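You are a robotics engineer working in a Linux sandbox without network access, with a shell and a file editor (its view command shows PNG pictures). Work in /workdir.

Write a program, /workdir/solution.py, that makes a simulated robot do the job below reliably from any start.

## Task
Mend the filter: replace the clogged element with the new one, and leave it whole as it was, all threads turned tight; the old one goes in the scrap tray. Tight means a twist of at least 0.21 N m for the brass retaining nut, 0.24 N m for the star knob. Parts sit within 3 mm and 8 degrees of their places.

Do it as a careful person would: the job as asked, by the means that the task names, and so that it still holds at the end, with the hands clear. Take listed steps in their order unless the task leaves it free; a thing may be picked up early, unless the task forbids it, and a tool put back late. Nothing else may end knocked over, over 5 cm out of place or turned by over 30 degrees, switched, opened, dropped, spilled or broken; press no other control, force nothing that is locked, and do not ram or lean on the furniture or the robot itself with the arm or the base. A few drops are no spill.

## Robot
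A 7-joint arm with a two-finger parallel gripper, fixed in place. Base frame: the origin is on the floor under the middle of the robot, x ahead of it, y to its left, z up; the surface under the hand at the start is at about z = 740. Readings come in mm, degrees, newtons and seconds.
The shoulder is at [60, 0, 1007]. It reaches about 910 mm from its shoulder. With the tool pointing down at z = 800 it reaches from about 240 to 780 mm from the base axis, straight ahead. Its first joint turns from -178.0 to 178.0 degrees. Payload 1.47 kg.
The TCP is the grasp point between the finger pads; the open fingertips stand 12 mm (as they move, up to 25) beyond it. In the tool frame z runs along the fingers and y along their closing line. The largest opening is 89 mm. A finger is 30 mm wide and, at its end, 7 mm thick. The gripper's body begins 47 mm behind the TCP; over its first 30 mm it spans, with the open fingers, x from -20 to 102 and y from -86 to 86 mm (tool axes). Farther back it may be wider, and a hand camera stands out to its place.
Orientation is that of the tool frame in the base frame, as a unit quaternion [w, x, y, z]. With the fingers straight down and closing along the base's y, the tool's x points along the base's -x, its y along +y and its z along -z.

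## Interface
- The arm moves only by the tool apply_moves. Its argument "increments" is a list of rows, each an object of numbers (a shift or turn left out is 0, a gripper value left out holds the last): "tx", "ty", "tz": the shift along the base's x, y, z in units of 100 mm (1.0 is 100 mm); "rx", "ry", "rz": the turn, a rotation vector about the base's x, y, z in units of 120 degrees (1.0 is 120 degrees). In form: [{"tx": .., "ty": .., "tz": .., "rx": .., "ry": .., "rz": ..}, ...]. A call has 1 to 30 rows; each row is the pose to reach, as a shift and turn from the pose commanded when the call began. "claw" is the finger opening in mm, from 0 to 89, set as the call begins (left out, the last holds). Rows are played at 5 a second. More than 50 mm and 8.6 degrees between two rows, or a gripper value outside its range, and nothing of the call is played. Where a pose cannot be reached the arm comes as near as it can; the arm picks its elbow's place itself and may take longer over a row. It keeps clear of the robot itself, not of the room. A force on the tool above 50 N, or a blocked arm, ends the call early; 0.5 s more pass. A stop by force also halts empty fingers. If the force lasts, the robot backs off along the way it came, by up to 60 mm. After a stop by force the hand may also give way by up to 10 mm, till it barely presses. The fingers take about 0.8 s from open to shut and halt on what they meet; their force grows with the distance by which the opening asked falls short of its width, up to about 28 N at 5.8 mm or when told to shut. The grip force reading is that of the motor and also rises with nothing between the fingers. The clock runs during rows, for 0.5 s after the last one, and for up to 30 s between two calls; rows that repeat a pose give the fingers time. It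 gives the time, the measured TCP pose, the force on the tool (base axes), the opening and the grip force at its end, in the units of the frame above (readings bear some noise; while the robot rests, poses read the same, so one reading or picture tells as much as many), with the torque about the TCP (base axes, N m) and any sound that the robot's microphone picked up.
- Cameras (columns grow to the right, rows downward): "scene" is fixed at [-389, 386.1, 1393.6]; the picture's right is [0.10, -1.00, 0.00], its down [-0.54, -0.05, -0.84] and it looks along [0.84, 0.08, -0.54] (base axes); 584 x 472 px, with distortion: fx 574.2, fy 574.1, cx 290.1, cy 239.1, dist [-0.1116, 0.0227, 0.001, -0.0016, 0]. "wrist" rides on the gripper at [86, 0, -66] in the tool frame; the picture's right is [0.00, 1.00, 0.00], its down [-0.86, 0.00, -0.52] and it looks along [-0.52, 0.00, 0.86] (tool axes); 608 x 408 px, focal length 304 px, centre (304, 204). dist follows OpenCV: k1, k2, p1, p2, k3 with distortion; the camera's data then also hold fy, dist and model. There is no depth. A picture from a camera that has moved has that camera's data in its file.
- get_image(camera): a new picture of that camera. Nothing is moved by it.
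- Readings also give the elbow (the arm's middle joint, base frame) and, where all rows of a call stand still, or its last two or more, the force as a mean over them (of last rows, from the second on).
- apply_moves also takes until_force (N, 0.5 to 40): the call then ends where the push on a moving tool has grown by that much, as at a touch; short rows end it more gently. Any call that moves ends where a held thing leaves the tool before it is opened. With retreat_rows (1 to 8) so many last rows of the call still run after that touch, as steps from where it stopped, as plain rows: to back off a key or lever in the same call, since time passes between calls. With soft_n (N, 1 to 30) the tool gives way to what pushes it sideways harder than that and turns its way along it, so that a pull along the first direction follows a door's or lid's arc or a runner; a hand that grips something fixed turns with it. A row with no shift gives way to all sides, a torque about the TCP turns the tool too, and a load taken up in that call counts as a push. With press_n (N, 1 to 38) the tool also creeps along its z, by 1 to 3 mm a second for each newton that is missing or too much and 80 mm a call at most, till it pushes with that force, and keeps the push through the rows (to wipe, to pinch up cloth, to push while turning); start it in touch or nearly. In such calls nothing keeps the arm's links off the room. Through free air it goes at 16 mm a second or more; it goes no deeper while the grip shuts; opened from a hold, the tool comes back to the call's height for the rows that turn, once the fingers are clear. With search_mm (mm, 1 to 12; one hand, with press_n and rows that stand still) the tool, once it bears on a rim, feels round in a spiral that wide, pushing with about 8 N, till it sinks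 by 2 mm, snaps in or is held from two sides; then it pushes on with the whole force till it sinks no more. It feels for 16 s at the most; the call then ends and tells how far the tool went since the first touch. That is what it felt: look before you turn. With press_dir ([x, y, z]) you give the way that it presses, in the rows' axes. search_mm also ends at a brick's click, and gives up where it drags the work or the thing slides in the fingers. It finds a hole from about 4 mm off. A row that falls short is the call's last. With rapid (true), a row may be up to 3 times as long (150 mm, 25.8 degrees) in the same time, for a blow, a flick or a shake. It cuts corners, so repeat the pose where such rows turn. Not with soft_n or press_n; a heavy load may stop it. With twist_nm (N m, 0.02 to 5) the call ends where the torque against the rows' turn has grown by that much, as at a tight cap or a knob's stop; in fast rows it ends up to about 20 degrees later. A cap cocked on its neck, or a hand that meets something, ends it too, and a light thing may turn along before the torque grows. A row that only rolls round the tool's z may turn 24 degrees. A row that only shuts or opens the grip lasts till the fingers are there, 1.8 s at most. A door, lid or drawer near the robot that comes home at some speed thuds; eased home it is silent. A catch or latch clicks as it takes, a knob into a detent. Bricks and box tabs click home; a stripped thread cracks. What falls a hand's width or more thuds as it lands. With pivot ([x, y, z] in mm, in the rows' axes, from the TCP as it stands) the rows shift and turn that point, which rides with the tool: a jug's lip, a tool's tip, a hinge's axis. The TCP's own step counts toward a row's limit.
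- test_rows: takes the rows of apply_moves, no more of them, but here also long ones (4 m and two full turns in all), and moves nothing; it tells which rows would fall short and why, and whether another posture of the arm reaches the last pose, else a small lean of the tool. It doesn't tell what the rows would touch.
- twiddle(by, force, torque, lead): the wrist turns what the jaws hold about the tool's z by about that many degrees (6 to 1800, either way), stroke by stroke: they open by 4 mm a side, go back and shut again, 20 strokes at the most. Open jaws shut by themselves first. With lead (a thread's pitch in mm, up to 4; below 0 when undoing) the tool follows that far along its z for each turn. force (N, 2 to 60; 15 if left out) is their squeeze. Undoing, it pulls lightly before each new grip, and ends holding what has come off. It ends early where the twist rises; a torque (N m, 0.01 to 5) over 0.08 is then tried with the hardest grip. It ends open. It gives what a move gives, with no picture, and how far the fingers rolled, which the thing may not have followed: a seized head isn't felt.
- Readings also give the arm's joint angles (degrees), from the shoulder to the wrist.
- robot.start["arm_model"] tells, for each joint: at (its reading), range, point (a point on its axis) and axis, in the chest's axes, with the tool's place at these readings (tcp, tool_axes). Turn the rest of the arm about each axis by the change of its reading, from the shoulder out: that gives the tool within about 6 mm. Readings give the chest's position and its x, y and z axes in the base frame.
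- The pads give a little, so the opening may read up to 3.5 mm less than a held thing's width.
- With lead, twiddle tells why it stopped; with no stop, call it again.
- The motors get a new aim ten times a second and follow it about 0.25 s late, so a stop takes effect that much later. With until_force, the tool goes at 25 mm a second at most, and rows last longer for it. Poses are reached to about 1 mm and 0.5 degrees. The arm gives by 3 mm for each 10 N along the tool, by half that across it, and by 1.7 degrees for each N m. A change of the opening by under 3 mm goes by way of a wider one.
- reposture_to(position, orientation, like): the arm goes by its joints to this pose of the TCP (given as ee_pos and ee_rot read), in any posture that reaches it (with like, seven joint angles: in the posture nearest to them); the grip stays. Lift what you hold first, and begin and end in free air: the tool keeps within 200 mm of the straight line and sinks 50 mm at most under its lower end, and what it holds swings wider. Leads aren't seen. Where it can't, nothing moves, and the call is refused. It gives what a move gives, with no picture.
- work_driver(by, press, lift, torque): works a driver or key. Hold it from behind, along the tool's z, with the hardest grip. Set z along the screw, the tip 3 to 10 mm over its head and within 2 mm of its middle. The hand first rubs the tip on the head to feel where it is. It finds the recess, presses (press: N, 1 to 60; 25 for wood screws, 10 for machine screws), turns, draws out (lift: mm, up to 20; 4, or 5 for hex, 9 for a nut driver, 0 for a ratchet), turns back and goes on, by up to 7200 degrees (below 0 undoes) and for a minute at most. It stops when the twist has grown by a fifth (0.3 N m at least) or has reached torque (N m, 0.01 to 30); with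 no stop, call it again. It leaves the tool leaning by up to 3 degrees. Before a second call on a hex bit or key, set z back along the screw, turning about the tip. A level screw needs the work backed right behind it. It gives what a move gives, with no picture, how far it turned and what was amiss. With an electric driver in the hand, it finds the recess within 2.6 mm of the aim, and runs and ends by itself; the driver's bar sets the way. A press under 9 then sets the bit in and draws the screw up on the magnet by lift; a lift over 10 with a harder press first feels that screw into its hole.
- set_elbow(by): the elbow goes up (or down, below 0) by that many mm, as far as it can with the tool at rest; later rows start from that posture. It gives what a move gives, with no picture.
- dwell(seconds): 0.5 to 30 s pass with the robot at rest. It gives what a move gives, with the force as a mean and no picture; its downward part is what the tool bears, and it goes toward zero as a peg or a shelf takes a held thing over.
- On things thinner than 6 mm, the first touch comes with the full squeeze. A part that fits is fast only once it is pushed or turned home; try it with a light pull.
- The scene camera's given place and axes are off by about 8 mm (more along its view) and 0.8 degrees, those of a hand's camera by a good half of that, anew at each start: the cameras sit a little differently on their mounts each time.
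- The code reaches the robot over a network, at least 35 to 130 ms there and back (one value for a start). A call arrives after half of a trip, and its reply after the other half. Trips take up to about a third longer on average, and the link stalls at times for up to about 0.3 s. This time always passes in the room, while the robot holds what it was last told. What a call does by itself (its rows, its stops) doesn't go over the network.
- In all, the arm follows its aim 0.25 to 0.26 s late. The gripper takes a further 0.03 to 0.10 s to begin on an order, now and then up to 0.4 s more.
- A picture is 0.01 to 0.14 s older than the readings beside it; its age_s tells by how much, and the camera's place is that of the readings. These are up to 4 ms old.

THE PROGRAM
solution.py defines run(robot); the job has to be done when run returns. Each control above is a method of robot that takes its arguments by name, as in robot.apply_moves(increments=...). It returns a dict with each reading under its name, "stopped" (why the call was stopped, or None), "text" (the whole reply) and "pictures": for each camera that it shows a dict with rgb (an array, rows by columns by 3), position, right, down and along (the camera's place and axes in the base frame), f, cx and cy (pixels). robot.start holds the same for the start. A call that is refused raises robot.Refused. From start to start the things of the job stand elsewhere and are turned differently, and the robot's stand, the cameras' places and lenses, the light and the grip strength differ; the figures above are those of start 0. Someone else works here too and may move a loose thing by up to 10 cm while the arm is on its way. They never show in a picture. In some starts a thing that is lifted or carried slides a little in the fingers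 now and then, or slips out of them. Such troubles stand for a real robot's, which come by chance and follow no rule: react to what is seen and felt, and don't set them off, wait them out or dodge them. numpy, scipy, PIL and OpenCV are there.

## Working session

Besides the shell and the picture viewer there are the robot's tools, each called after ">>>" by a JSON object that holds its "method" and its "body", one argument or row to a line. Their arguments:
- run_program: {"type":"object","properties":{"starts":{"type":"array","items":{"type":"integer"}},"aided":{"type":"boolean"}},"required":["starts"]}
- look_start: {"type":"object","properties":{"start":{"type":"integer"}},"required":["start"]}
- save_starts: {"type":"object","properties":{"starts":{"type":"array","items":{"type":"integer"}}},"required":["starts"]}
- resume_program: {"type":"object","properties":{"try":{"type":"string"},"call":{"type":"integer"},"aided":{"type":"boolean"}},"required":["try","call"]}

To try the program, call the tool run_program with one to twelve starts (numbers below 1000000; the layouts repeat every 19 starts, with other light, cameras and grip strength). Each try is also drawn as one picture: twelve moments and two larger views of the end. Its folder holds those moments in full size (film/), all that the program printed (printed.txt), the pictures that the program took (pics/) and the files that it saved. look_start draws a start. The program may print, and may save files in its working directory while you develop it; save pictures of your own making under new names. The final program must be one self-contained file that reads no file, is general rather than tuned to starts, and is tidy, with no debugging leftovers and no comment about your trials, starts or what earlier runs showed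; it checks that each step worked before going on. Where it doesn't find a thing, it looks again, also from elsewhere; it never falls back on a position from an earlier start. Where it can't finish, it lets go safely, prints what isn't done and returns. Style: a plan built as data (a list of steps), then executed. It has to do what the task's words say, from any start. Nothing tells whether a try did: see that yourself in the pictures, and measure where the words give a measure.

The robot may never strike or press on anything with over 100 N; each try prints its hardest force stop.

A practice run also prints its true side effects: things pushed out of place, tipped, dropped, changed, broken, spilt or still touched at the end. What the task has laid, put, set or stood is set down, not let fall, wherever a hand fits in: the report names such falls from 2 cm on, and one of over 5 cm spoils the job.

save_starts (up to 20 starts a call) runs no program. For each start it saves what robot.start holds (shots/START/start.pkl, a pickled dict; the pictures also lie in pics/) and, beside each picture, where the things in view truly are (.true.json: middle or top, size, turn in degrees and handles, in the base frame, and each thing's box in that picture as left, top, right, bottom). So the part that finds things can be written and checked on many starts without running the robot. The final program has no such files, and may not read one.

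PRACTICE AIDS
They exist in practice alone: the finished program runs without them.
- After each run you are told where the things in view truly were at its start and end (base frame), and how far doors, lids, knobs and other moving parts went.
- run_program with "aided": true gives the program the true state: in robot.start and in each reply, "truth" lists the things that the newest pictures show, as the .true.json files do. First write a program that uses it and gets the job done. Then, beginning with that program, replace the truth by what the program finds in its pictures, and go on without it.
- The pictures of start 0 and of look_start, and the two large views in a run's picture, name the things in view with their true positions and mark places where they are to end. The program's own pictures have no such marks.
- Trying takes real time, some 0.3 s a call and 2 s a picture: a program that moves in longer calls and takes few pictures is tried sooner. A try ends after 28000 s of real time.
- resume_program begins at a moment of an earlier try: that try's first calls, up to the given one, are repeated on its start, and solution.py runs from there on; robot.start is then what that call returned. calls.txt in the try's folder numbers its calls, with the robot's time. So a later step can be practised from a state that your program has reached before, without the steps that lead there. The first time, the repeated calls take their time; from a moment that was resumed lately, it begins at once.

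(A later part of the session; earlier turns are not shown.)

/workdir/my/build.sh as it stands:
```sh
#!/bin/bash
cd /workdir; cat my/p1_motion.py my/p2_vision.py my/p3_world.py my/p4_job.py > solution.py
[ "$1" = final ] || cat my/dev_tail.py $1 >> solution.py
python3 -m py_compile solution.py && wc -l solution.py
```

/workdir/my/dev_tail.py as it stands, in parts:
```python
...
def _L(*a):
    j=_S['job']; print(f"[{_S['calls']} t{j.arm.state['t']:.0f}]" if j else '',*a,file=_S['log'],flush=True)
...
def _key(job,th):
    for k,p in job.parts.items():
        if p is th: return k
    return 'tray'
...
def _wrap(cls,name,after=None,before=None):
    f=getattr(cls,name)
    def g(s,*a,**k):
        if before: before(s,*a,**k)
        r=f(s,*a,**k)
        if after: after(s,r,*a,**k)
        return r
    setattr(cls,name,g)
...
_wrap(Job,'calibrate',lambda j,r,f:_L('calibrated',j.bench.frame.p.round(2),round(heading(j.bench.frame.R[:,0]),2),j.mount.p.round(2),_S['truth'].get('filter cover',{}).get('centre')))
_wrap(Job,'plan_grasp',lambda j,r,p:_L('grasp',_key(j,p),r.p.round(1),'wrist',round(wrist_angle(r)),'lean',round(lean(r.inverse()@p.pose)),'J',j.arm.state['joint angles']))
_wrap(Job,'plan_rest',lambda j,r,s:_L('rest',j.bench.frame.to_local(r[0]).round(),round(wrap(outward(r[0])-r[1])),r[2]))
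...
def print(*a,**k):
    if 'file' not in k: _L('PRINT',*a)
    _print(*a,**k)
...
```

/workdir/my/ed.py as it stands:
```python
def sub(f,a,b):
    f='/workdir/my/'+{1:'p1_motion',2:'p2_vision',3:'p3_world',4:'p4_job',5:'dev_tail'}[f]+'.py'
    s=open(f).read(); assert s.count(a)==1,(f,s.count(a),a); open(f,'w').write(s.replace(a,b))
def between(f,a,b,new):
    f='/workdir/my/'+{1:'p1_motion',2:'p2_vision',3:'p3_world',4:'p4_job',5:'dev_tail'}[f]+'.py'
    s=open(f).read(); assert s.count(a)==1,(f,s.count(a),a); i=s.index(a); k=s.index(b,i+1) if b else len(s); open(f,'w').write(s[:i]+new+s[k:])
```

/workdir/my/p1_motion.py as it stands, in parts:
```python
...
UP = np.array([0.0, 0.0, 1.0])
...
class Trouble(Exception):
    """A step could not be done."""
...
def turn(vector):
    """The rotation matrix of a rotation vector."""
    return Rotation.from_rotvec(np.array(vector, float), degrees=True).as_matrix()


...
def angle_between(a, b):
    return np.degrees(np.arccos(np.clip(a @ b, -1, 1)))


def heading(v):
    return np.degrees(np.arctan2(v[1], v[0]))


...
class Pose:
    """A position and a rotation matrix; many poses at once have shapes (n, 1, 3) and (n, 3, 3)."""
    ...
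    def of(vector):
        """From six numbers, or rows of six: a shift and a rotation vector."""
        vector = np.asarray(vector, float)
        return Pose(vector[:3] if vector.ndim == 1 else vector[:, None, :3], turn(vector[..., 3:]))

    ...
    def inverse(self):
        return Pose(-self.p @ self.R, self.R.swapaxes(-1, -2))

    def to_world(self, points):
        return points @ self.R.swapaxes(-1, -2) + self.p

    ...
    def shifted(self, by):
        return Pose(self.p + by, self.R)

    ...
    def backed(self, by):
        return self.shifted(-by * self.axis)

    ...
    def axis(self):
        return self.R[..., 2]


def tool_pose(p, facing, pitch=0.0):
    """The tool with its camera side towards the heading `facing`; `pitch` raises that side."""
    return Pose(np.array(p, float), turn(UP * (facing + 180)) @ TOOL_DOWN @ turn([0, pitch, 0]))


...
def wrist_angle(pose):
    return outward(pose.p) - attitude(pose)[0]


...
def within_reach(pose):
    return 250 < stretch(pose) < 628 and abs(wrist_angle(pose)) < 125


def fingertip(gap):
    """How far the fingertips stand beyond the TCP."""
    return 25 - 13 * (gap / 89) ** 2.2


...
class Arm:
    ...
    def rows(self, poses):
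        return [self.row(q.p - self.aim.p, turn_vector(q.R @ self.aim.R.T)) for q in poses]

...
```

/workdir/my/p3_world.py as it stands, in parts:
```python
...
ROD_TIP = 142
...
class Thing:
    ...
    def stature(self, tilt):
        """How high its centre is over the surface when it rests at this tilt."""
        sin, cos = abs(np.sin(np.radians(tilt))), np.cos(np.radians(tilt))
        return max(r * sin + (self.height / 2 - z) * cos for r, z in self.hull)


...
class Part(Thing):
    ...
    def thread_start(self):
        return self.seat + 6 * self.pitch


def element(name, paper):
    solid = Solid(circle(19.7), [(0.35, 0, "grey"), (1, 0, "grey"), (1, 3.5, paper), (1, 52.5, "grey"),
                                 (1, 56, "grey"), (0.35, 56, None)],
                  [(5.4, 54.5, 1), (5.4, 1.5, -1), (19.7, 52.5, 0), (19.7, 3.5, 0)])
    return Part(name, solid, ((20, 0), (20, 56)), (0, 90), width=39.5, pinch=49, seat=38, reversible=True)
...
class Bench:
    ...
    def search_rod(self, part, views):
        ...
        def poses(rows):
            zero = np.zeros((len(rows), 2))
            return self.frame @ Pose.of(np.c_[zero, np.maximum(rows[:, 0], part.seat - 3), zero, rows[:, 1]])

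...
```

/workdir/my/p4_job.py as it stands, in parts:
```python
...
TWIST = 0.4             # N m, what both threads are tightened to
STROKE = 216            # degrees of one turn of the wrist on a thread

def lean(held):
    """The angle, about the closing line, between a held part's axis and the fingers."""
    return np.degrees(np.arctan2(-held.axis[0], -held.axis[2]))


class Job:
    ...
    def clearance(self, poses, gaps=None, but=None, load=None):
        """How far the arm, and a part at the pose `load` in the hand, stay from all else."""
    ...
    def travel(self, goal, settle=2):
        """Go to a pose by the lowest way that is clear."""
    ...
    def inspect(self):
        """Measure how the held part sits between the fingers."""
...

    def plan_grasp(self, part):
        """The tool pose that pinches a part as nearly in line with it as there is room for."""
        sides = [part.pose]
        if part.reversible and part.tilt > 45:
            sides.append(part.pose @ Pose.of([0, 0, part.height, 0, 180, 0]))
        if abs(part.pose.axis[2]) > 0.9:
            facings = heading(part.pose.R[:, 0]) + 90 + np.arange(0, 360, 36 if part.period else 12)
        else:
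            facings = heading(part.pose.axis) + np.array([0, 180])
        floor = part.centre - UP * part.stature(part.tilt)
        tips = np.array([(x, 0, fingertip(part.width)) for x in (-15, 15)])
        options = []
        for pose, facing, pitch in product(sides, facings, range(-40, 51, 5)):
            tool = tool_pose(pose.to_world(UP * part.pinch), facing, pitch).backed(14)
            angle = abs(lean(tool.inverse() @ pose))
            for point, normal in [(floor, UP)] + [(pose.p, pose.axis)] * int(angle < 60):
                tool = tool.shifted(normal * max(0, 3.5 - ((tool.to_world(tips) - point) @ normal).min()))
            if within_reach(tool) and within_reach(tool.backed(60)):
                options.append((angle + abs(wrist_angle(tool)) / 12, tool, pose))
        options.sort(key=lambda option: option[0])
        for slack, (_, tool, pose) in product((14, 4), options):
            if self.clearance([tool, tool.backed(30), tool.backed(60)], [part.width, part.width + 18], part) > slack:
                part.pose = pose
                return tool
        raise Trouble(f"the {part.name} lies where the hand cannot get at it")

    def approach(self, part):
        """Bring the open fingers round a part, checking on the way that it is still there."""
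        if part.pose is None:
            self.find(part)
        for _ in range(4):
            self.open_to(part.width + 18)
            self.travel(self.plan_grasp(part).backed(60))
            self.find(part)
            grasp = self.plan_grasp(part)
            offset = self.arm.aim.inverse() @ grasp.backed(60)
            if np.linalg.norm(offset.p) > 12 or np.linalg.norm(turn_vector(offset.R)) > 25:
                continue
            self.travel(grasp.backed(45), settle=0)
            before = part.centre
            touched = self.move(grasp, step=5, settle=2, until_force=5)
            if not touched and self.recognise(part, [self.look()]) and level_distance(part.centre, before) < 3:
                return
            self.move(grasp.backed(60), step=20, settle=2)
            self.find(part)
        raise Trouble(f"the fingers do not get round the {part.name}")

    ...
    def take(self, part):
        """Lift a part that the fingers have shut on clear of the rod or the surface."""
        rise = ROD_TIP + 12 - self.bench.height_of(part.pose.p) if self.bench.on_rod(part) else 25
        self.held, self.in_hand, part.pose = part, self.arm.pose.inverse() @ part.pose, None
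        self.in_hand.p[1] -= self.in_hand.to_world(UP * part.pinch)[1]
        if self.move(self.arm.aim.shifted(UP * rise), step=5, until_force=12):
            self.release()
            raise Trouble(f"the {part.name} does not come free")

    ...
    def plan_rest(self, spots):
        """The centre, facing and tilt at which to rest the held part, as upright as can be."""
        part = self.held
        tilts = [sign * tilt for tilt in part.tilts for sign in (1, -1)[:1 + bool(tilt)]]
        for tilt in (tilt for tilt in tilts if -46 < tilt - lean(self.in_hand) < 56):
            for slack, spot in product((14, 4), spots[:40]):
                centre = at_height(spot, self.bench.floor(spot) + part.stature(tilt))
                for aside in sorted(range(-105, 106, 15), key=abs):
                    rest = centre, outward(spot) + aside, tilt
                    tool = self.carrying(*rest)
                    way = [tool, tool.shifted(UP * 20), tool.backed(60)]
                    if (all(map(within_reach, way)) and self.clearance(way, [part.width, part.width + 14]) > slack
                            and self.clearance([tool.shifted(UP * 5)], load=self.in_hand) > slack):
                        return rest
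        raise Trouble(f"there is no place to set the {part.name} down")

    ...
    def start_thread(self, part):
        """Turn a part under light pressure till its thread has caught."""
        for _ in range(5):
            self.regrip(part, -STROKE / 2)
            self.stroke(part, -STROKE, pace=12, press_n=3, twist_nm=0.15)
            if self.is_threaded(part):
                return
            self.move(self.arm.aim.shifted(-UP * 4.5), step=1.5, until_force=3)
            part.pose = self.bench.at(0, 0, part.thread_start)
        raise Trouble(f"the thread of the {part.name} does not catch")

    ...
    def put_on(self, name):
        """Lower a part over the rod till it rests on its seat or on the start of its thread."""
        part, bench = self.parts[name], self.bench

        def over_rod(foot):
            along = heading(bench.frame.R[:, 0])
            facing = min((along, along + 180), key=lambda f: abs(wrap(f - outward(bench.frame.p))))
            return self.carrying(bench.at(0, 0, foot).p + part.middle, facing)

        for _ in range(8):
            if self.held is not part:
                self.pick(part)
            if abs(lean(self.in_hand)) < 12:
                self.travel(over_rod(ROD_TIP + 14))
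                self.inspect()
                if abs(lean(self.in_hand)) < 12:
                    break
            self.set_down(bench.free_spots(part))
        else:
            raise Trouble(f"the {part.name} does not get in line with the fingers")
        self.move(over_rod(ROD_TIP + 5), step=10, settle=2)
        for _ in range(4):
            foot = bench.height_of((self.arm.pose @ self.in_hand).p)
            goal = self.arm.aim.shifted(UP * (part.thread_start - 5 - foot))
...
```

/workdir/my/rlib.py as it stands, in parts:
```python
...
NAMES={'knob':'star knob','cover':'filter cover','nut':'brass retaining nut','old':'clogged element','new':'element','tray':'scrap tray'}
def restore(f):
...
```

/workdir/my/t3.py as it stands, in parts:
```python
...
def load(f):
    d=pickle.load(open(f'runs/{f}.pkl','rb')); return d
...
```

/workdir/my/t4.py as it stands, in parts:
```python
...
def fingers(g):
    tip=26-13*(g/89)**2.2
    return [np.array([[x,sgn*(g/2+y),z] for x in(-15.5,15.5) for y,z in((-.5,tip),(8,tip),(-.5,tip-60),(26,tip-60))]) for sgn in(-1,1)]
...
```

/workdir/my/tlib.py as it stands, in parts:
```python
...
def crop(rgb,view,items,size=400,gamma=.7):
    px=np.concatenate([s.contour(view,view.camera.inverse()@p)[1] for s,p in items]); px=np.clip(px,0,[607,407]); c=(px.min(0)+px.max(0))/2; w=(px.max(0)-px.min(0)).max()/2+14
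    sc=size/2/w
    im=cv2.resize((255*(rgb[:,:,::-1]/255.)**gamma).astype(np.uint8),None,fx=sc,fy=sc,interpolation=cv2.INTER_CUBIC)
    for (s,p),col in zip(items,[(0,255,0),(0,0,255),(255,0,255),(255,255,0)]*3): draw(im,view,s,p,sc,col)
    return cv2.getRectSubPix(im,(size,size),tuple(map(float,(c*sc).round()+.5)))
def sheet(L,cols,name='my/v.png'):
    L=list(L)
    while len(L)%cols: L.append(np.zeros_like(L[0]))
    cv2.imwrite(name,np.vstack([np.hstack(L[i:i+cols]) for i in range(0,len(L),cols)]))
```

```bash
cd /workdir; python3 - <<'E'
exec(open('/workdir/my/ed.py').read())
sub(3,'np.maximum(rows[:, 0], part.seat - 3)','np.maximum(rows[:, 0], part.seat)')
sub(3,'''        return self.seat + 6 * self.pitch
''','''        return self.seat + 6 * self.pitch

    def either_way(self):
        """The poses that stand for how it lies."""
        flipped = self.pose @ Pose.of([0, 0, self.height, 0, 180, 0])
        return [self.pose, flipped] if self.reversible else [self.pose]
''')
between(4,'    def plan_grasp(self, part):','    def approach(self','''    def pinching(self, part, pose, facing, pitch):
        """The tool pose that pinches a part resting at `pose`, with the fingertips off the surface
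        and, if it is to be stood up from this hold, short of its foot."""
        angle = abs(lean(tool_pose(UP, facing, pitch).inverse() @ pose))
        pinch = part.pinch if angle < IN_LINE else min(part.pinch, 0.7 * part.height)
        tool = tool_pose(pose.to_world(UP * pinch), facing, pitch).backed(14)
        floor = pose.to_world(part.middle) - UP * part.stature(angle_between(pose.axis, UP))
        tips = np.array([(x, 0, fingertip(part.width)) for x in (-15, 15)])
        for point, normal in [(floor, UP)] + [(pose.p, pose.axis)] * int(angle < 60):
            tool = tool.shifted(normal * max(0, 3.5 - ((tool.to_world(tips) - point) @ normal).min()))
        return tool

    def has_room(self, tool, part, slack):
        """Whether the open hand can come to this pose along its fingers."""
        way = [tool, tool.backed(30), tool.backed(60)]
        return all(map(within_reach, way)) and self.clearance(way, [part.width, part.width + 18], part) > slack

    def plan_grasp(self, part):
        """The tool pose that pinches a part as nearly in line with it as there is room for."""
        if abs(part.pose.axis[2]) > 0.9:
            facings = heading(part.pose.R[:, 0]) + 90 + np.arange(0, 360, 36 if part.period else 12)
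        else:
            facings = heading(part.pose.axis) + np.array([0, 180])
        options = []
        for pose, facing, pitch in product(part.either_way(), facings, range(-40, 61, 5)):
            tool = tool_pose(pose.p, facing, pitch)
            angle = abs(lean(tool.inverse() @ pose))
            if angle < 100 or not part.reversible:
                options.append((angle + abs(wrist_angle(tool)) / 12, pose, facing, pitch))
        options.sort(key=lambda option: option[0])
        for slack, (_, *option) in product((14, 4), options):
            tool = self.pinching(part, *option)
            if self.has_room(tool, part, slack):
                return tool
        raise Trouble(f"the {part.name} lies where the hand cannot get at it")

''')
sub(4,'''        self.held, self.in_hand, part.pose = part, self.arm.pose.inverse() @ part.pose, None
''','''        self.in_hand = min((self.arm.pose.inverse() @ pose for pose in part.either_way()), key=lambda q: q.axis[2])
        self.held, part.pose = part, None
''')
sub(4,'''                    way = [tool, tool.shifted(UP * 20), tool.backed(60)]
                    if (all(map(within_reach, way)) and self.clearance(way, [part.width, part.width + 14]) > slack
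                            and self.clearance([tool.shifted(UP * 5)], load=self.in_hand) > slack):
                        return rest
''','''                    regrasp = self.pinching(part, tool @ self.in_hand, rest[1] + 180 * (tilt < 0), min(abs(tilt), 55))
                    if (within_reach(tool.shifted(UP * 20)) and self.has_room(tool, part, slack)
                            and self.clearance([tool.shifted(UP * 5)], load=self.in_hand) > slack
                            and (tilt == 0 or self.has_room(regrasp, part, slack))):
                        return rest
''')
sub(4,'-46 < tilt - lean(self.in_hand) < 56','-46 < tilt - lean(self.in_hand) < 61')
sub(4,'''            if abs(lean(self.in_hand)) < 12:
                self.travel(over_rod(ROD_TIP + 14))
                self.inspect()
                if abs(lean(self.in_hand)) < 12:''','''            if abs(lean(self.in_hand)) < IN_LINE:
                self.travel(over_rod(ROD_TIP + 14))
                self.inspect()
                if abs(lean(self.in_hand)) < IN_LINE:''')
sub(4,'''STROKE = 216 ''','''IN_LINE = 12            # degrees between a part's axis and the fingers that count as in line
STROKE = 216 ''')
sub(4,'''        for _ in range(8):
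            if self.held is not part:''','''        for _ in range(5):
            if self.held is not part:''')
sub(5,"_wrap(Job,'plan_grasp',lambda j,r,p:_L('grasp',_key(j,p),r.p.round(1),'wrist',round(wrist_angle(r)),'lean',round(lean(r.inverse()@p.pose)),'J',j.arm.state['joint angles']))","_wrap(Job,'plan_grasp',lambda j,r,p:_L('grasp',_key(j,p),r.p.round(1),'wrist',round(wrist_angle(r)),'lean',round(lean(r.inverse()@p.pose))))")
E
my/build.sh; cat > my/lg.sh <<'E'
#!/bin/bash
# compact view of a log: lg.sh run [from-pattern]
awk -v pat="${2:-STEP}" '$0~pat{p=1} p' /workdir/runs/$1/log.txt | grep -v "CALL.*until_force': 5}.*row's line" | sed "s/array//; s/  */ /g; s/stopped in row \([0-9]*\): the force on the tool changed.*/TOUCH r\1/; s/stopped in row \([0-9]*\): the torque grew.*/TWIST r\1/; s/joints allow a turn about the tool's z of: [^]]*]//; s/CALL apply_moves//; s/; the commanded pose.*//" | awk '/ tw /{printf "%s ",$4; next} {print}' | cut -c1-${3:-230}
E
chmod +x my/lg.sh; grep "search_mm" runs/014_start0/log.txt | cut -c150-
```

```text
1417 solution.py
out the tool's z of: [240.0, -150.0] the tool went since the first touch: [1.0, -0.8, -0.2]
```

>>> {"method": "run_program", "body": {
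  "starts": [1,2,3,5,7,9,10,14],
  "aided": true
}}

```text
start 1: the program ran to its end; ended at 755 s after 431 calls; force stops 0; side effects: none; picture: runs/015_start1/film.png
truly, at the start (base frame, mm): element middle [502.0, 439.0, 786.0], turned 24.0 degrees; filter cover middle [440.0, 200.0, 835.0], turned -90.0 degrees; star knob middle [440.0, 200.0, 891.0], turned -90.0 degrees; scrap tray top [535.0, 5.0, 762.0], turned -90.0 degrees; filter head middle [440.0, 200.0, 829.0], turned -90.0 degrees; filter kit board middle [460.0, 200.0, 749.0], turned -90.0 degrees; knurled collet nut middle [540.0, 580.0, 752.0], turned 90.0 degrees
truly, at the end (base frame, mm): filter cover middle [440.0, 200.0, 835.0], turned -23.0 degrees; star knob middle [439.0, 201.0, 891.0], turned 61.0 degrees; clogged element middle [536.0, 4.0, 790.0], turned -112.0 degrees; scrap tray top [536.0, 5.0, 762.0], turned -90.0 degrees; filter head middle [439.0, 201.0, 829.0], turned -90.0 degrees; filter kit board middle [461.0, 200.0, 749.0], turned -90.0 degrees; scrap tray middle [536.0, 5.0, 773.0], turned -90.0 degrees; filter leaflet middle [814.0, 125.0, 873.0], turned -100.0 degrees
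The filter has its new element and both threads are tight.
t 754.7 calls 431 pics 49

start 2: the program ran to its end; ended at 572 s after 319 calls; force stops 0; side effects: none; picture: runs/015_start2/film.png
truly, at the start (base frame, mm): element middle [328.0, 691.0, 760.0], turned -44.0 degrees; filter cover middle [311.0, 382.0, 835.0], turned -45.0 degrees; star knob middle [311.0, 382.0, 891.0], turned -45.0 degrees; scrap tray top [516.0, 311.0, 762.0], turned -45.0 degrees; filter head middle [311.0, 382.0, 829.0], turned -45.0 degrees; filter kit board middle [325.0, 396.0, 749.0], turned -45.0 degrees
truly, at the end (base frame, mm): element middle [311.0, 382.0, 824.0], turned 120.0 degrees; filter cover middle [370.0, 195.0, 803.0], turned -69.0 degrees; brass retaining nut middle [311.0, 382.0, 860.0], turned -90.0 degrees; star knob middle [251.0, 533.0, 769.0], turned 71.0 degrees; clogged element middle [515.0, 310.0, 790.0], turned -68.0 degrees; scrap tray top [516.0, 311.0, 762.0], turned -45.0 degrees; filter head middle [311.0, 382.0, 829.0], turned -45.0 degrees; filter kit board middle [325.0, 396.0, 749.0], turned -45.0 degrees; scrap tray middle [516.0, 311.0, 773.0], turned -45.0 degrees; filter leaflet middle [561.0, 662.0, 873.0], turned -42.0 degrees
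unscrew the retaining nut: the retaining nut slipped out of the fingers
put the retaining nut on: the retaining nut slipped out of the fingers
turn the retaining nut tight: the retaining nut lies where the hand cannot get at it
turn the retaining nut tight: the retaining nut lies where the hand cannot get at it
turn the retaining nut tight: the retaining nut lies where the hand cannot get at it
Not done: turn the retaining nut tight; put the cover on; put the star knob on; turn the star knob tight; check the result with the hand clear
t 572.0 calls 319 pics 49

start 3: the program ran to its end; ended at 728 s after 420 calls; force stops 0; side effects: none; picture: runs/015_start3/film.png
truly, at the start (base frame, mm): element middle [631.0, 286.0, 768.0], turned 134.0 degrees; filter cover middle [440.0, 100.0, 835.0], turned -90.0 degrees; star knob middle [440.0, 100.0, 891.0], turned -90.0 degrees; scrap tray top [535.0, -95.0, 762.0], turned -90.0 degrees; scrap tray middle [535.0, -95.0, 773.0], turned -90.0 degrees; filter head middle [440.0, 100.0, 829.0], turned -90.0 degrees
truly, at the end (base frame, mm): filter cover middle [440.0, 100.0, 835.0], turned -10.0 degrees; star knob middle [440.0, 100.0, 891.0], turned 57.0 degrees; clogged element middle [534.0, -96.0, 790.0], turned -116.0 degrees; scrap tray top [535.0, -95.0, 762.0], turned -90.0 degrees; filter head middle [440.0, 100.0, 829.0], turned -90.0 degrees; filter kit board middle [460.0, 100.0, 749.0], turned -90.0 degrees; scrap tray middle [535.0, -95.0, 773.0], turned -90.0 degrees; filter leaflet middle [786.0, 3.0, 873.0], turned -78.0 degrees
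The filter has its new element and both threads are tight.
t 727.9 calls 420 pics 48

start 5: the program ran to its end; ended at 748 s after 423 calls; force stops 0; side effects: none; picture: runs/015_start5/film.png
truly, at the start (base frame, mm): element middle [475.0, 264.0, 786.0], turned -49.0 degrees; filter cover middle [440.0, 100.0, 835.0], turned -90.0 degrees; star knob middle [440.0, 100.0, 891.0], turned -90.0 degrees; scrap tray top [535.0, -95.0, 762.0], turned -90.0 degrees; scrap tray middle [535.0, -95.0, 773.0], turned -90.0 degrees
truly, at the end (base frame, mm): filter cover middle [440.0, 100.0, 835.0], turned -12.0 degrees; star knob middle [440.0, 100.0, 891.0], turned 64.0 degrees; clogged element middle [534.0, -95.0, 790.0], turned -114.0 degrees; scrap tray top [535.0, -95.0, 762.0], turned -90.0 degrees; filter head middle [440.0, 100.0, 829.0], turned -90.0 degrees; filter leaflet middle [740.0, 103.0, 873.0], turned -88.0 degrees; filter kit board middle [460.0, 100.0, 749.0], turned -90.0 degrees; scrap tray middle [535.0, -95.0, 773.0], turned -90.0 degrees
The filter has its new element and both threads are tight.
t 748.2 calls 423 pics 48

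start 7: the program ran to its end; ended at 244 s after 102 calls; force stops 0; side effects: none; picture: runs/015_start7/film.png
truly, at the start (base frame, mm): element middle [245.0, 780.0, 786.0], turned -178.0 degrees; filter cover middle [276.0, 559.0, 835.0], turned -45.0 degrees; star knob middle [276.0, 559.0, 891.0], turned -45.0 degrees; scrap tray top [481.0, 488.0, 762.0], turned -45.0 degrees
truly, at the end (base frame, mm): element middle [245.0, 780.0, 786.0], turned -178.0 degrees; filter cover middle [276.0, 559.0, 835.0], turned -45.0 degrees; star knob middle [335.0, 406.0, 769.0], turned 56.0 degrees; scrap tray top [481.0, 488.0, 762.0], turned -45.0 degrees; filter head middle [276.0, 559.0, 829.0], turned -45.0 degrees; scrap tray middle [481.0, 488.0, 773.0], turned -45.0 degrees; filter kit board middle [290.0, 573.0, 749.0], turned -45.0 degrees
unscrew the star knob: there is no place to set the star knob down
unscrew the star knob: there is no place to set the star knob down
unscrew the star knob: there is no place to set the star knob down
Not done: unscrew the star knob; lift the cover off; unscrew the retaining nut; put the clogged element in the scrap tray; put the new element on; put the retaining nut on; turn the retaining nut tight; put the cover on; put the star knob on; turn the star knob tight; check the result with the hand clear
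t 243.7 calls 102 pics 10

start 9: the program ran to its end; ended at 777 s after 445 calls; force stops 0; side effects: none; picture: runs/015_start9/film.png
truly, at the start (base frame, mm): element middle [253.0, 735.0, 786.0], turned -61.0 degrees; filter cover middle [276.0, 488.0, 835.0], turned -45.0 degrees; star knob middle [276.0, 488.0, 891.0], turned -45.0 degrees; scrap tray top [481.0, 417.0, 762.0], turned -45.0 degrees; scrap tray middle [481.0, 417.0, 773.0], turned -45.0 degrees
truly, at the end (base frame, mm): filter cover middle [275.0, 489.0, 835.0], turned 24.0 degrees; star knob middle [276.0, 488.0, 891.0], turned 104.0 degrees; clogged element middle [480.0, 416.0, 790.0], turned -69.0 degrees; scrap tray top [481.0, 417.0, 762.0], turned -45.0 degrees; filter head middle [276.0, 488.0, 829.0], turned -45.0 degrees; filter kit board middle [290.0, 502.0, 749.0], turned -45.0 degrees; scrap tray middle [481.0, 417.0, 773.0], turned -45.0 degrees; filter leaflet middle [608.0, 704.0, 873.0], turned -43.0 degrees
The filter has its new element and both threads are tight.
t 776.6 calls 445 pics 52

start 10: the program ran to its end; ended at 783 s after 464 calls; force stops 0; side effects: none; picture: runs/015_start10/film.png
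truly, at the start (base frame, mm): element middle [217.0, 804.0, 759.0], turned 131.0 degrees; filter cover middle [170.0, 523.0, 835.0], turned -45.0 degrees; star knob middle [170.0, 523.0, 891.0], turned -45.0 degrees; scrap tray top [375.0, 453.0, 762.0], turned -45.0 degrees
truly, at the end (base frame, mm): filter cover middle [169.0, 523.0, 835.0], turned 6.0 degrees; star knob middle [170.0, 523.0, 891.0], turned 100.0 degrees; clogged element middle [373.0, 452.0, 790.0], turned -77.0 degrees; scrap tray top [375.0, 453.0, 762.0], turned -45.0 degrees; filter head middle [170.0, 523.0, 829.0], turned -45.0 degrees; filter kit board middle [184.0, 537.0, 749.0], turned -45.0 degrees; scrap tray middle [375.0, 453.0, 773.0], turned -45.0 degrees; filter leaflet middle [439.0, 795.0, 873.0], turned -60.0 degrees
unscrew the retaining nut: the retaining nut slipped out of the fingers
unscrew the retaining nut: the retaining nut slipped out of the fingers
The filter has its new element and both threads are tight.
t 782.7 calls 464 pics 58

start 14: the program ran to its end; ended at 556 s after 309 calls; force stops 0; side effects: none; picture: runs/015_start14/film.png
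truly, at the start (base frame, mm): element middle [243.0, 724.0, 786.0], turned -123.0 degrees; filter cover middle [205.0, 559.0, 835.0], turned -45.0 degrees; star knob middle [205.0, 559.0, 891.0], turned -45.0 degrees; scrap tray top [410.0, 488.0, 762.0], turned -45.0 degrees; filter head middle [205.0, 559.0, 829.0], turned -45.0 degrees; scrap tray middle [410.0, 488.0, 773.0], turned -45.0 degrees; filter kit board middle [219.0, 573.0, 749.0], turned -45.0 degrees
truly, at the end (base frame, mm): element middle [205.0, 556.0, 824.0], turned -61.0 degrees; filter cover middle [34.0, 601.0, 803.0], turned -34.0 degrees; brass retaining nut middle [205.0, 556.0, 869.0], turned 123.0 degrees; star knob middle [263.0, 405.0, 769.0], turned 62.0 degrees; clogged element middle [410.0, 486.0, 790.0], turned -72.0 degrees; scrap tray top [410.0, 488.0, 762.0], turned -45.0 degrees; filter head middle [205.0, 556.0, 829.0], turned -45.0 degrees; filter kit board middle [219.0, 573.0, 749.0], turned -45.0 degrees; scrap tray middle [410.0, 488.0, 773.0], turned -45.0 degrees; filter leaflet middle [435.0, 784.0, 873.0], turned -47.0 degrees
put the retaining nut on: the retaining nut does not sit on the filter
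put the retaining nut on: the retaining nut does not come free
put the retaining nut on: the fingers do not get round the retaining nut
Not done: put the retaining nut on; turn the retaining nut tight; put the cover on; put the star knob on; turn the star knob tight; check the result with the hand clear
t 556.2 calls 309 pics 51
```

```bash
cd /workdir; echo ---14; my/lg.sh 015_start14 "new element on" | grep -v "grasp" | head -40; echo ---2; my/lg.sh 015_start2 "unscrew the ret" | grep -v "grasp\|stroke" | head -48
```

```text
---14
[210 t369] ==== STEP put the new element on
[213 t373] v26 recognise new True [0.84] err [0.2 0. 0.3] tilt 0.0/0 [-89.3 144.3 -0.1]
[216 t378] v27 recognise new True [0.9] err [ 0.2 -0.3 0.3] tilt 0.0/0 [-89.1 144. -0.1]
[218 t381] rest [ 50. 108. 28.] 0 0
[220 t384] v28 inspect new 0.9 was (([-10.4, -0.1, 52.2]), -14.9) now [-12. 0. 51.8] -17.3 err [ 0.1 -1.4 0.1] tilt 2.6/0 gap 39.0
[222 t385]  {'until_force': 3} [315.0, 596.5, 812.0] F [-0.4, 0.1, 0.5] T 0.03 gap 39.0 | TOUCH r5
[225 t390] v29 recognise new True [0.85] err [-0.3 -0.5 0.3] tilt 0.0/0 [ 49.2 109. -0. ]
[228 t394] v30 recognise new True [0.85] err [-0.1 -0.5 0.1] tilt 0.0/0 [ 49.3 109.1 -0.3]
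[231 t399] v31 recognise new True [0.85] err [-0.5 -0.9 -0. ] tilt 0.0/0 [ 49.3 108.6 -0.3]
[235 t407] v32 inspect new 0.91 was (([-0.8, 0. , 63.1]), -0.0) now [-3.6 0. 64.2] -2.9 err [ 1.7 -1.6 -1.3] tilt 2.9/0 gap 39.0
[237 t409]  {'until_force': 4} [205.7, 558.6, 928.3] F [-0.1, -1.2, -0.4] T 0.0 gap 38.8 | TOUCH r13
[238 t412]  {'press_n': 6, 'search_mm': 4} [204.9, 558.6, 859.2] F [-0.5, -0.2, 1.5] T 0.02 gap 38.8 | stopped in row 5: it sank and bears again, or is held from two sides
[239 t420]  {'until_force': 4} [205.2, 558.9, 859.2] F [-0.3, -0.8, -0.1] T 0.03 gap 38.8 | TOUCH r1
[242 t424] v33 recognise new True ['rod0.73'] err [ 0.1 -0.3 0.5] tilt 0.0/0 [ 0. 0. 38.2]
[242 t424] ==== STEP put the retaining nut on
[245 t429] v34 recognise nut True [0.93] err [-0.4 -0.2 0.9] tilt 0.0/0 [225.1 -23.2 0.1]
[248 t433] v35 recognise nut True [0.92] err [-0.6 0.1 1.1] tilt 0.0/0 [224.7 -23.1 0.3]
[252 t442] v36 inspect nut 0.95 was (([-0.6, -0.1, 28.5]), -0.2) now [-1.2 -0. 28.9] -0.3 err [ 1. -0.9 -0.3] tilt 0.2/1 gap 30.8
[254 t443]  {'until_force': 4} [204.5, 559.1, 893.8] F [0.2, 0.7, -0.4] T 0.01 gap 30.8 | TOUCH r12
[255 t446]  {'press_n': 6, 'search_mm': 4} [205.2, 556.1, 889.6] F [-0.4, 3.2, 4.4] T -0.03 gap 30.8 | None |  the tool went since the first touch: [0.1, -2.7, -0.4]
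[256 t464]  {'until_force': 4} [205.2, 556.1, 889.6] F [-0.8, -0.2, 0.5] T 0.0 gap 30.8 | TOUCH r2
[259 t468] v37 recognise nut True ['rod0.41', 0.76, 'rod0.41'] err [ 2.9 -3. -7.9] tilt 0.0/0 [ 6.1 -2. 94.3]
[259 t468] PRINT put the retaining nut on: the retaining nut does not sit on the filter
[265 t479] v38 recognise nut True [0.75] err [-1.4 -4.4 -7.9] tilt 0.0/0 [ 4. -6. 94.3]
[268 t486] v39 recognise nut True [0.61] err [-1. -6.8 -8. ] tilt 0.0/0 [ 5.9 -7.5 94.2]
[270 t488]  {'until_force': 12} [203.7, 551.9, 881.1] F [0.4, 0.9, 0.3] T -0.03 gap 30.9 | TOUCH r3
[272 t492] PRINT put the retaining nut on: the retaining nut does not come free
[278 t500] v40 recognise nut True [0.75] err [-1.2 -4.9 -7.8] tilt 0.0/0 [ 4.4 -6.3 94.4]
[281 t507] v41 recognise nut True [0.6] err [-0.4 -8.4 -8. ] tilt 0.0/0 [ 7.4 -8.2 94.2]
[283 t510] v42 recognise nut True [0.74] err [-1.4 -4.7 -7.9] tilt 0.0/0 [ 4.2 -6.3 94.3]
[285 t513] v43 recognise nut True [0.75] err [-1.7 -5.5 -7.8] tilt 0.0/0 [ 4.5 -7.1 94.4]
[288 t520] v44 recognise nut True [0.6] err [-0.1 -8.8 -8. ] tilt 0.0/0 [ 8. -8.3 94.2]
[290 t523] v45 recognise nut True [0.74] err [-1.4 -5.1 -7.9] tilt 0.0/0 [ 4.4 -6.6 94.3]
[292 t526] v46 recognise nut True [0.75] err [-1.4 -4.5 -7.9] tilt 0.0/0 [ 4. -6.2 94.3]
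[295 t533] v47 recognise nut True [0.6] err [-0.2 -8.6 -7.9] tilt 0.0/0 [ 7.7 -8.3 94.2]
[297 t536] v48 recognise nut True [0.74] err [-1.3 -4.9 -7.9] tilt 0.0/0 [ 4.4 -6.4 94.3]
[299 t540] v49 recognise nut True [0.74] err [-1.2 -5. -7.9] tilt 0.0/0 [ 4.5 -6.3 94.3]
[302 t546] v50 recognise nut True [0.6] err [-0.3 -8.4 -8. ] tilt 0.0/0 [ 7.6 -8.1 94.2]
[304 t548] v51 recognise nut True [0.75] err [-1.6 -4.7 -7.9] tilt 0.0/0 [ 4. -6.4 94.3]
[304 t548] PRINT put the retaining nut on: the fingers do not get round the retaining nut
---2
[112 t198] ==== STEP unscrew the retaining nut
[115 t206] v16 recognise nut True ['rod0.78'] err [ 0.1 -0.1 1.3] tilt 0.0/0 [ 0. 0. 94.9]
[118 t212] v17 recognise nut True ['rod0.62'] err [ 0.1 -0.1 1. ] tilt 0.0/0 [ 0. 0. 94.6]
[185 t324] rest [ 50. 130. 8.] 0 0
[186 t324]  {} [386.3, 414.7, 940.3] F [0.7, -1.3, 0.1] T 0.03 gap 0.2 | stopped in row 13: the held thing left the tool
[186 t327] PRINT unscrew the retaining nut: the retaining nut slipped out of the fingers
[190 t331] v18 recognise nut True [0.9, 'rod0.00'] err [-0.5 0.9 0.3] tilt 0.0/180 [26.8 85.2 -0.1]
[192 t335] v19 recognise nut True [0.91] err [0.9 2. 0.1] tilt 0.0/180 [27. 87. -0.3]
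[195 t339] v20 recognise nut True [0.9] err [ 1.6 3.1 -0.2] tilt 0.0/180 [26.7 88.3 -0.5]
[197 t343] rest [ 50. 130. 8.] 0 0
[199 t345] v21 inspect nut 0.88 was (([ 2.3, 0.1, 29.2]), -0.1) now [ 0.4 0.1 31.4] 1.7 err [ 0.7 1.2 -3.4] tilt 1.7/180 gap 31.3
[201 t346]  {'until_force': 3} [437.7, 437.5, 786.4] F [0.0, 0.1, -0.4] T 0.0 gap 31.3 | TOUCH r7
[204 t351] v22 recognise nut True [0.89] err [0.9 2.3 0.1] tilt 0.0/180 [ 49.2 129.7 -0.3]
[204 t351] ==== STEP put the clogged element in the scrap tray
[207 t358] v23 recognise old True ['rod0.76'] err [ 0.1 -0.1 0.5] tilt 0.0/0 [ 0. 0. 38.6]
[210 t365] v24 recognise old True ['rod0.82'] err [ 0.1 -0.1 -0. ] tilt 0.0/0 [ 0. 0. 38.1]
[214 t376] v25 recognise tray True [0.64] err [-1.4 -0.8 -0.4] tilt 0.0/0 [194.2 94. -0.3]
[214 t376] rest [194. 94. 32.] 0 0
[216 t378] v26 inspect old 0.92 was (([-0.2, 0.1, 63.7]), -0.1) now [-1.2 -0.1 63.4] -1.9 err [-0.4 -0.3 0.2] tilt 1.9/0 gap 39.4
[218 t380]  {'until_force': 3} [514.4, 309.5, 826.2] F [-0.1, 0.0, 0.1] T -0.02 gap 39.4 | TOUCH r5
[221 t384] v27 recognise old True [0.92] err [ 0.4 0. -0.1] tilt 0.0/0 [194.9 94.5 4. ]
[222 t384] v28 recognise tray True [0.7] err [ 0. -1.4 -0.9] tilt 0.0/0 [195.6 94.7 -0.8]
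[222 t384] ==== STEP put the new element on
[225 t390] v29 recognise new True [0.81] err [ 0.5 0.8 -0.4] tilt 90.0/90 [-207.2 202.5 1.7]
[228 t395] v30 recognise new True [0.85] err [0.3 0.1 0.1] tilt 90.0/90 [-207.1 201.8 2.2]
[230 t398] rest [-150. -68. 28.] 0 0
[232 t404] v31 inspect new 0.9 was (([25.1, 0.3, 44.2]), 40.1) now [23.3 0.2 45.7] 39.5 err [-0.6 -1.2 -0.3] tilt 0.5/180 gap 38.8
[235 t409] rest [-150. -68. 28.] 0 0
[237 t410] v32 inspect new 0.82 was (([23.3, 0.2, 45.7]), 39.5) now [15.6 0.3 39.9] 34.9 err [-0.2 -2.3 0.6] tilt 4.6/180 gap 38.6
[239 t412]  {'until_force': 3} [158.3, 451.1, 801.5] F [0.6, -0.3, 0.4] T -0.02 gap 38.6 | TOUCH r5
[242 t417] v33 recognise new True [0.78] err [-0.3 -3. -0.3] tilt 0.0/180 [-152.1 -66.7 -0.2]
[245 t421] v34 recognise new True [0.85] err [-0.1 -0.2 -0.5] tilt 0.0/180 [-154. -64.6 -0.3]
[248 t426] v35 recognise new True [0.88] err [-0.3 -1.2 -0.6] tilt 0.0/180 [-153.3 -65.4 -0.5]
[252 t433] v36 inspect new 0.89 was (([-0.4, -0.1, 62. ]), 0.1) now [-3.5 -0.1 62.5] -3.6 err [ 1.7 -1.5 -0.9] tilt 3.5/180 gap 38.5
[254 t435]  {'until_force': 4} [311.8, 380.9, 928.3] F [2.6, -1.9, 1.1] T 0.02 gap 38.5 | TOUCH r12
[255 t438]  {'press_n': 6, 'search_mm': 4} [312.2, 380.4, 863.8] F [0.6, 1.1, 0.1] T 0.0 gap 38.5 | None |  the tool went since the first touch: [0.3, -1.0, -64.5]
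[256 t448]  {'until_force': 4} [312.6, 380.6, 857.8] F [0.5, 0.2, 0.3] T 0.02 gap 38.5 | TOUCH r3
[259 t452] v37 recognise new True ['rod0.75'] err [ 0.1 -0.1 1.1] tilt 0.0/180 [ 0. 0. 39.2]
[259 t452] ==== STEP put the retaining nut on
[262 t458] v38 recognise nut True [0.89] err [0.9 2.7 0.1] tilt 0.0/180 [ 49. 130. -0.3]
[265 t464] v39 recognise nut True [0.89] err [2. 3.6 0.1] tilt 0.0/180 [ 49.1 131.4 -0.3]
[268 t467]  {} [326.9, 387.0, 941.8] F [-0.3, 1.0, 0.9] T 0.01 gap 0.1 | stopped in row 19: the held thing left the tool
[268 t472] PRINT put the retaining nut on: the retaining nut slipped out of the fingers
[272 t476] v40 recognise nut True [0.86, 'rod0.00'] err [-1.2 -0.3 0.3] tilt 0.0/180 [ 27.7 121.4 -0.1]
[274 t482] v41 recognise nut True [0.89] err [1.9 1.5 0.1] tilt 0.0/180 [ 28.5 124.8 -0.3]
[277 t486] v42 recognise nut True [0.76] err [0.3 0. 0.6] tilt 180.0/180 [ 28.5 122.7 17.2]
[279 t490] rest [ 50. 130. 8.] -90 -180
[281 t494] v43 inspect nut 0.93 was (([-2. , -0. , 10.8]), -179.9) now [-2.3 -0.2 10.8] -177.8 err [-0.3 0.3 0.8] tilt 178.0/180 gap 32.0
```

```bash
cd /workdir; echo ---10; my/lg.sh 015_start10 "unscrew the ret" | grep -v "grasp\|stroke" | head -32; echo ---7;  my/lg.sh 015_start7 | grep -v stroke | tail -22 | head -14; cat > my/tr.py <<'E'
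import pickle,sys
T=pickle.load(open(f'/workdir/runs/{sys.argv[1]}/trace.pkl','rb'))
for t in T:
    if float(sys.argv[2])<t[0]<float(sys.argv[3]): print(t[0],t[1],t[2],'F',t[4],'T',t[5],t[6],t[7],t[9] and t[9][:45])
E
```

```text
---10
[112 t191] ==== STEP unscrew the retaining nut
[115 t198] v16 recognise nut True ['rod0.79'] err [-0.1 0.3 0.8] tilt 0.0/0 [ 0. 0. 94.4]
[118 t204] v17 recognise nut True ['rod0.82'] err [-0.1 0.3 1. ] tilt 0.0/0 [ 0. 0. 94.5]
[185 t313] rest [ 75. 108. 8.] 0 0
[186 t313]  {} [298.7, 546.4, 935.0] F [0.0, -0.9, -1.2] T 0.0 gap 0.0 | stopped in row 20: the held thing left the tool
[186 t318] PRINT unscrew the retaining nut: the retaining nut slipped out of the fingers
[190 t322] v18 recognise nut True [0.85, 'rod0.00'] err [-0.1 -0.5 0.4] tilt 0.0/0 [64.3 95.6 -0. ]
[192 t325] v19 recognise nut True [0.92] err [ 0.1 -0.2 0.7] tilt 0.0/0 [64.2 95.9 0.2]
[195 t329] v20 recognise nut True [0.96] err [ 0. -0.4 0.9] tilt 0.0/0 [64.3 95.7 0.5]
[197 t333] PRINT unscrew the retaining nut: the retaining nut slipped out of the fingers
[198 t333]  {} [282.9, 545.9, 811.3] F [0.1, -0.1, -0.7] T 0.02 gap 0.2 | stopped in row 1: the held thing left the tool
[201 t336] v21 recognise nut True [0.92, 'rod0.00'] err [ 0.3 -0.2 0.5] tilt 0.0/0 [64.4 94.6 0.1]
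[203 t338] v22 recognise nut True [0.91] err [0.4 0. 0.5] tilt 0.0/0 [64.3 94.9 0.1]
[206 t343] v23 recognise nut True [0.96] err [0.2 0.1 0.9] tilt 0.0/0 [64.1 94.8 0.4]
[208 t346] rest [ 75. 108. 8.] 0 0
[210 t348] v24 inspect nut 0.94 was (([ 0.7, 0. , 28.6]), -0.0) now [-0.1 0.1 29.1] -0.8 err [-0.2 -0.9 -0.1] tilt 0.8/0 gap 31.3
[212 t349]  {'until_force': 3} [298.0, 547.2, 787.1] F [0.0, -0.2, -0.4] T 0.01 gap 31.3 | TOUCH r6
[215 t354] v25 recognise nut True [0.92] err [-0.3 -0. 0.6] tilt 0.0/0 [ 73.7 108.5 0.2]
[215 t354] ==== STEP put the clogged element in the scrap tray
[218 t361] v26 recognise old True ['rod0.80'] err [-0.1 0.3 0. ] tilt 0.0/0 [ 0. 0. 38.1]
[221 t367] v27 recognise old True ['rod0.78'] err [-0.1 0.3 -0.1] tilt 0.0/0 [ 0. 0. 38.]
[225 t378] v28 recognise tray True [0.65] err [-1.2 -1. -0.3] tilt 0.0/0 [194.7 93.6 -0.3]
[225 t378] rest [195. 94. 32.] 0 0
[227 t380] v29 inspect old 0.89 was (([-1. , 0.1, 62.8]), 0.0) now [-1.7 0.3 62.6] -1.9 err [-0. -0.8 0.1] tilt 1.9/0 gap 39.2
[229 t381]  {'until_force': 3} [372.9, 452.2, 825.3] F [0.6, 0.5, 0.1] T -0.01 gap 39.2 | TOUCH r5
[232 t386] v30 recognise old True [0.9] err [ 0.6 0. -0.1] tilt 0.0/0 [194.5 93.5 3.9]
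[233 t386] v31 recognise tray True [0.74] err [-0.5 -1. -0.1] tilt 0.0/0 [195.2 94.1 0. ]
[233 t386] ==== STEP put the new element on
[236 t392] v32 recognise new True [0.81] err [0.5 0.2 0.4] tilt 90.0/90 [-162.7 260.3 1.4]
[239 t397] v33 recognise new True [0.86] err [-0.1 -0.7 0.7] tilt 90.0/90 [-166.7 203.4 1.7]
[241 t400] rest [-150. 42. 28.] 90 0
[243 t405] v34 inspect new 0.93 was (([23.9, -0. , 44.7]), 40.2) now [21.9 -0.1 46.6] 39.0 err [-2. -0.3 0.7] tilt 1.0/180 gap 38.4
---7
[2 t1] housing (([280.6, 543.9, 758. ]), -44.4) 0.32
[3 t1] CALL reposture_to [280.1, 543.9, 1119.9] F [0.0, -0.3, 0.2] T 0.01 gap 88.5 | None | 
[5 t6] housing (([281.9, 561.1, 758. ]), -44.8) 0.58
[15 t23] calibrated [275.71 558.41 757.57] -45.03 [ 80.05 -4.03 -62.1 ] [276.0, 559.0, 835.0]
[15 t23] ==== STEP find the new element and the tray
[17 t28] v7 recognise tray True [0.87] err [ 3.2 -1.1 -0.4] tilt 0.0/0 [197.9 97. 0. ]
[17 t28] v7 recognise new True [0.71, 'rod0.05'] err [-0. 0.8 -0.5] tilt 0.0/0 [-179. 135.4 -0.1]
[17 t28] ==== STEP unscrew the star knob
[18 t32] grasp knob [275.7 558.4 907.6] wrist -12 lean 0
[20 t35] v8 recognise knob True ['rod0.91'] err [-0.3 -0.6 0.1] tilt 0.0/0 [ 0. 0. 122.]
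[20 t35] grasp knob [275.7 558.4 907.6] wrist 8 lean 0
[23 t40] v9 recognise knob True ['rod0.93'] err [-0.3 -0.6 0.2] tilt 0.0/0 [ 0. 0. 122.1]
[90 t152] rest [150. -68. 12.] 0 0
[92 t158] v10 inspect knob 0.74 was (([-0.7, -0.1, 26.9]), 0.1) now [-2. -0.2 15. ] -4.0 err [-0.8 -1. -0.3] tilt 4.3/0 gap 33.6
```

```bash
cd /workdir; python3 my/tr.py 015_start7 138 159; echo; python3 my/tr.py 015_start2 397 413; echo;  python3 my/tr.py 015_start10 329 335; my/lg.sh 015_start2 "put the retaining nut on" | grep -v "stroke" | tail -32 | head -27 | cut -c1-170
cat > my/t6.py <<'E'
exec(open('my/rlib.py').read())
L=[]
for f in ['015_start14/v032','015_start2/v036','015_start14/v036','015_start2/v021','015_start2/v043','015_start7/v010']:
    j,v,d=restore('runs/'+f+'.pkl'); p=j.held; t=d['truth'][NAMES[[k for k in j.parts if j.parts[k] is p][0]]]
    R=turn([0,180*(t['tilt']>90 and not p.reversible),0]); P=Pose(np.array(t['centre'])-R@p.middle,R)
    L.append(crop(d['rgb'],v,[(p.solid,P)],500,.6))
sheet(L,3)
E
python3 my/t6.py
```

```text
139.2 {} [275.3, 558.5, 913.3] F [-0.6, -2.2, 0.8] T [-0.05, -0.01, 0.03] 33.9 27.2 None
140.3 {'until_force': 5} [275.3, 558.5, 913.3] F [-0.1, 0.0, 0.1] T [-0.01, -0.02, -0.02] 33.9 27.9 stopped in row 3: the force on the tool chang
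141.2 {'claw': 47.3} [275.3, 558.6, 913.5] F [0.2, 0.5, 0.5] T [-0.01, -0.01, 0.03] 47.2 0.0 None
143.8 {} [275.4, 558.1, 913.1] F [0.7, 0.8, 1.0] T [0.02, 0.02, -0.04] 47.2 0.1 None
145.0 {} [275.1, 558.3, 913.0] F [0.0, 0.6, -0.1] T [0.01, -0.02, -0.01] 47.2 0.0 None
146.1 {'claw': 0.0} [275.4, 558.8, 913.5] F [1.7, 1.4, 0.3] T [0.02, -0.02, 0.01] 34.0 28.7 None
148.7 {} [275.2, 559.0, 913.6] F [0.2, 0.4, 2.2] T [-0.05, 0.05, -0.02] 34.0 27.7 None
150.0 {'until_force': 5} [275.0, 558.4, 917.0] F [0.8, 0.1, -0.4] T [0.02, -0.03, -0.02] 34.0 27.9 None
151.5 {'until_force': 12} [274.4, 559.0, 938.8] F [0.7, -0.4, -0.3] T [0.02, -0.02, 0.0] 34.0 28.2 None
157.6 {} [335.0, 402.9, 804.2] F [-0.6, -0.5, 0.1] T [0.01, 0.0, -0.01] 33.6 27.9 None

398.4 {'until_force': 12} [313.6, 675.5, 793.9] F [-0.7, 0.0, 0.8] T [-0.04, 0.0, 0.01] 38.8 28.1 None
403.5 {} [158.8, 450.8, 826.7] F [-0.3, 0.4, -0.3] T [0.0, -0.01, -0.01] 38.8 27.9 None
405.2 {'until_force': 3} [161.4, 452.4, 816.9] F [-0.3, -0.5, 0.0] T [0.0, -0.03, 0.02] 38.8 28.2 None
407.2 {'until_force': 3} [159.9, 452.4, 799.5] F [-0.2, 0.2, 0.1] T [-0.05, 0.01, 0.02] 38.6 27.8 None
408.6 {} [160.0, 451.5, 830.2] F [0.3, 0.7, -0.2] T [-0.01, 0.03, 0.03] 38.6 28.4 None
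409.8 {} [159.0, 451.6, 828.4] F [-0.2, -0.3, -0.5] T [0.02, -0.01, 0.0] 38.6 27.9 None
411.9 {'until_force': 3} [158.3, 450.3, 808.4] F [-0.2, -0.6, -0.4] T [0.0, 0.01, 0.0] 38.6 27.7 None

329.3 {'until_force': 5} [282.9, 546.5, 787.2] F [-0.1, 1.4, -0.2] T [0.0, -0.02, 0.02] 49.5 0.0 None
331.1 {'claw': 0.0} [283.1, 546.6, 787.4] F [1.1, -0.5, 0.4] T [0.01, -0.01, 0.0] 31.5 27.6 None
332.6 {'until_force': 12} [282.8, 546.1, 811.8] F [-0.9, 1.2, 0.2] T [-0.01, -0.01, -0.02] 0.2 23.2 None
333.3 {} [282.9, 545.9, 811.3] F [0.1, -0.1, -0.7] T [-0.03, 0.0, 0.02] 0.2 22.1 stopped in row 1: the held thing left the too
334.7 {'claw': 50.0} [282.9, 545.9, 811.3] F [0.9, 0.3, -1.1] T [0.0, 0.01, 0.04] 50.1 0.0 None
[259 t452] ==== STEP put the retaining nut on
[260 t453] grasp nut [437.9 438.3 786.1] wrist -5 lean 0
[262 t458] v38 recognise nut True [0.89] err [0.9 2.7 0.1] tilt 0.0/180 [ 49. 130. -0.3]
[262 t458] grasp nut [437.9 438.7 786.1] wrist 3 lean 0
[265 t464] v39 recognise nut True [0.89] err [2. 3.6 0.1] tilt 0.0/180 [ 49.1 131.4 -0.3]
[268 t467]  {} [326.9, 387.0, 941.8] F [-0.3, 1.0, 0.9] T 0.01 gap 0.1 | stopped in row 19: the held thing left the tool
[268 t472] PRINT put the retaining nut on: the retaining nut slipped out of the fingers
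[272 t476] v40 recognise nut True [0.86, 'rod0.00'] err [-1.2 -0.3 0.3] tilt 0.0/180 [ 27.7 121.4 -0.1]
[272 t476] grasp nut [416.8 447.7 786.3] wrist -3 lean 0
[274 t482] v41 recognise nut True [0.89] err [1.9 1.5 0.1] tilt 0.0/180 [ 28.5 124.8 -0.3]
[274 t482] grasp nut [419.9 449.5 786.1] wrist -6 lean 0
[277 t486] v42 recognise nut True [0.76] err [0.3 0. 0.6] tilt 180.0/180 [ 28.5 122.7 17.2]
[279 t490] rest [ 50. 130. 8.] -90 -180
[281 t494] v43 inspect nut 0.93 was (([-2. , -0. , 10.8]), -179.9) now [-2.3 -0.2 10.8] -177.8 err [-0.3 0.3 0.8] tilt 178.0/180 gap 32.0
[283 t495]  {'until_force': 3} [437.1, 440.0, 786.2] F [-0.1, -1.5, 0.9] T -0.02 gap 32.0 | TOUCH r5
[286 t500] v44 recognise nut True [0.87] err [-2.3 1.8 0.1] tilt 0.0/180 [ 47.3 130. -0.3]
[287 t502] grasp nut [436.7 439.8 786.1] wrist 4 lean 0
[289 t506] v45 recognise nut True [0.88] err [1.5 1.8 0.1] tilt 0.0/180 [ 50. 132.7 -0.3]
[289 t506] grasp nut [440.5 439.8 786.1] wrist -5 lean 0
[292 t511] v46 recognise nut True [0.89] err [2.5 3.3 0.1] tilt 0.0/180 [ 49.6 134.4 -0.3]
[296 t520] v47 inspect nut 0.91 was (([ 2.2, 0. , 29.3]), -0.1) now [ 0.8 0.2 31.2] 2.9 err [-1.7 1.5 -2. ] tilt 3.0/180 gap 31.5
[298 t521]  {'until_force': 4} [311.0, 382.0, 896.0] F [-1.4, 0.4, -1.2] T 0.01 gap 31.5 | TOUCH r13
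[299 t524]  {'press_n': 6, 'search_mm': 4} [309.8, 383.4, 880.7] F [-0.8, 0.5, 0.5] T -0.03 gap 31.5 | stopped in row 6: it sank and bears again, or is held from two side
[303 t533] v48 recognise nut True ['rod0.54', 0.75, 'rod0.54'] err [-2.8 1.7 1.6] tilt 0.0/180 [-3.3 -0.8 95.2]
[303 t533] ==== STEP turn the retaining nut tight
[304 t535] grasp nut [308.2 383.7 881.6] wrist 3 lean 0
[306 t540] v49 recognise nut True ['rod0.58'] err [ 0.1 -0.1 0.4] tilt 0.0/180 [ 0. 0. 94.]
```

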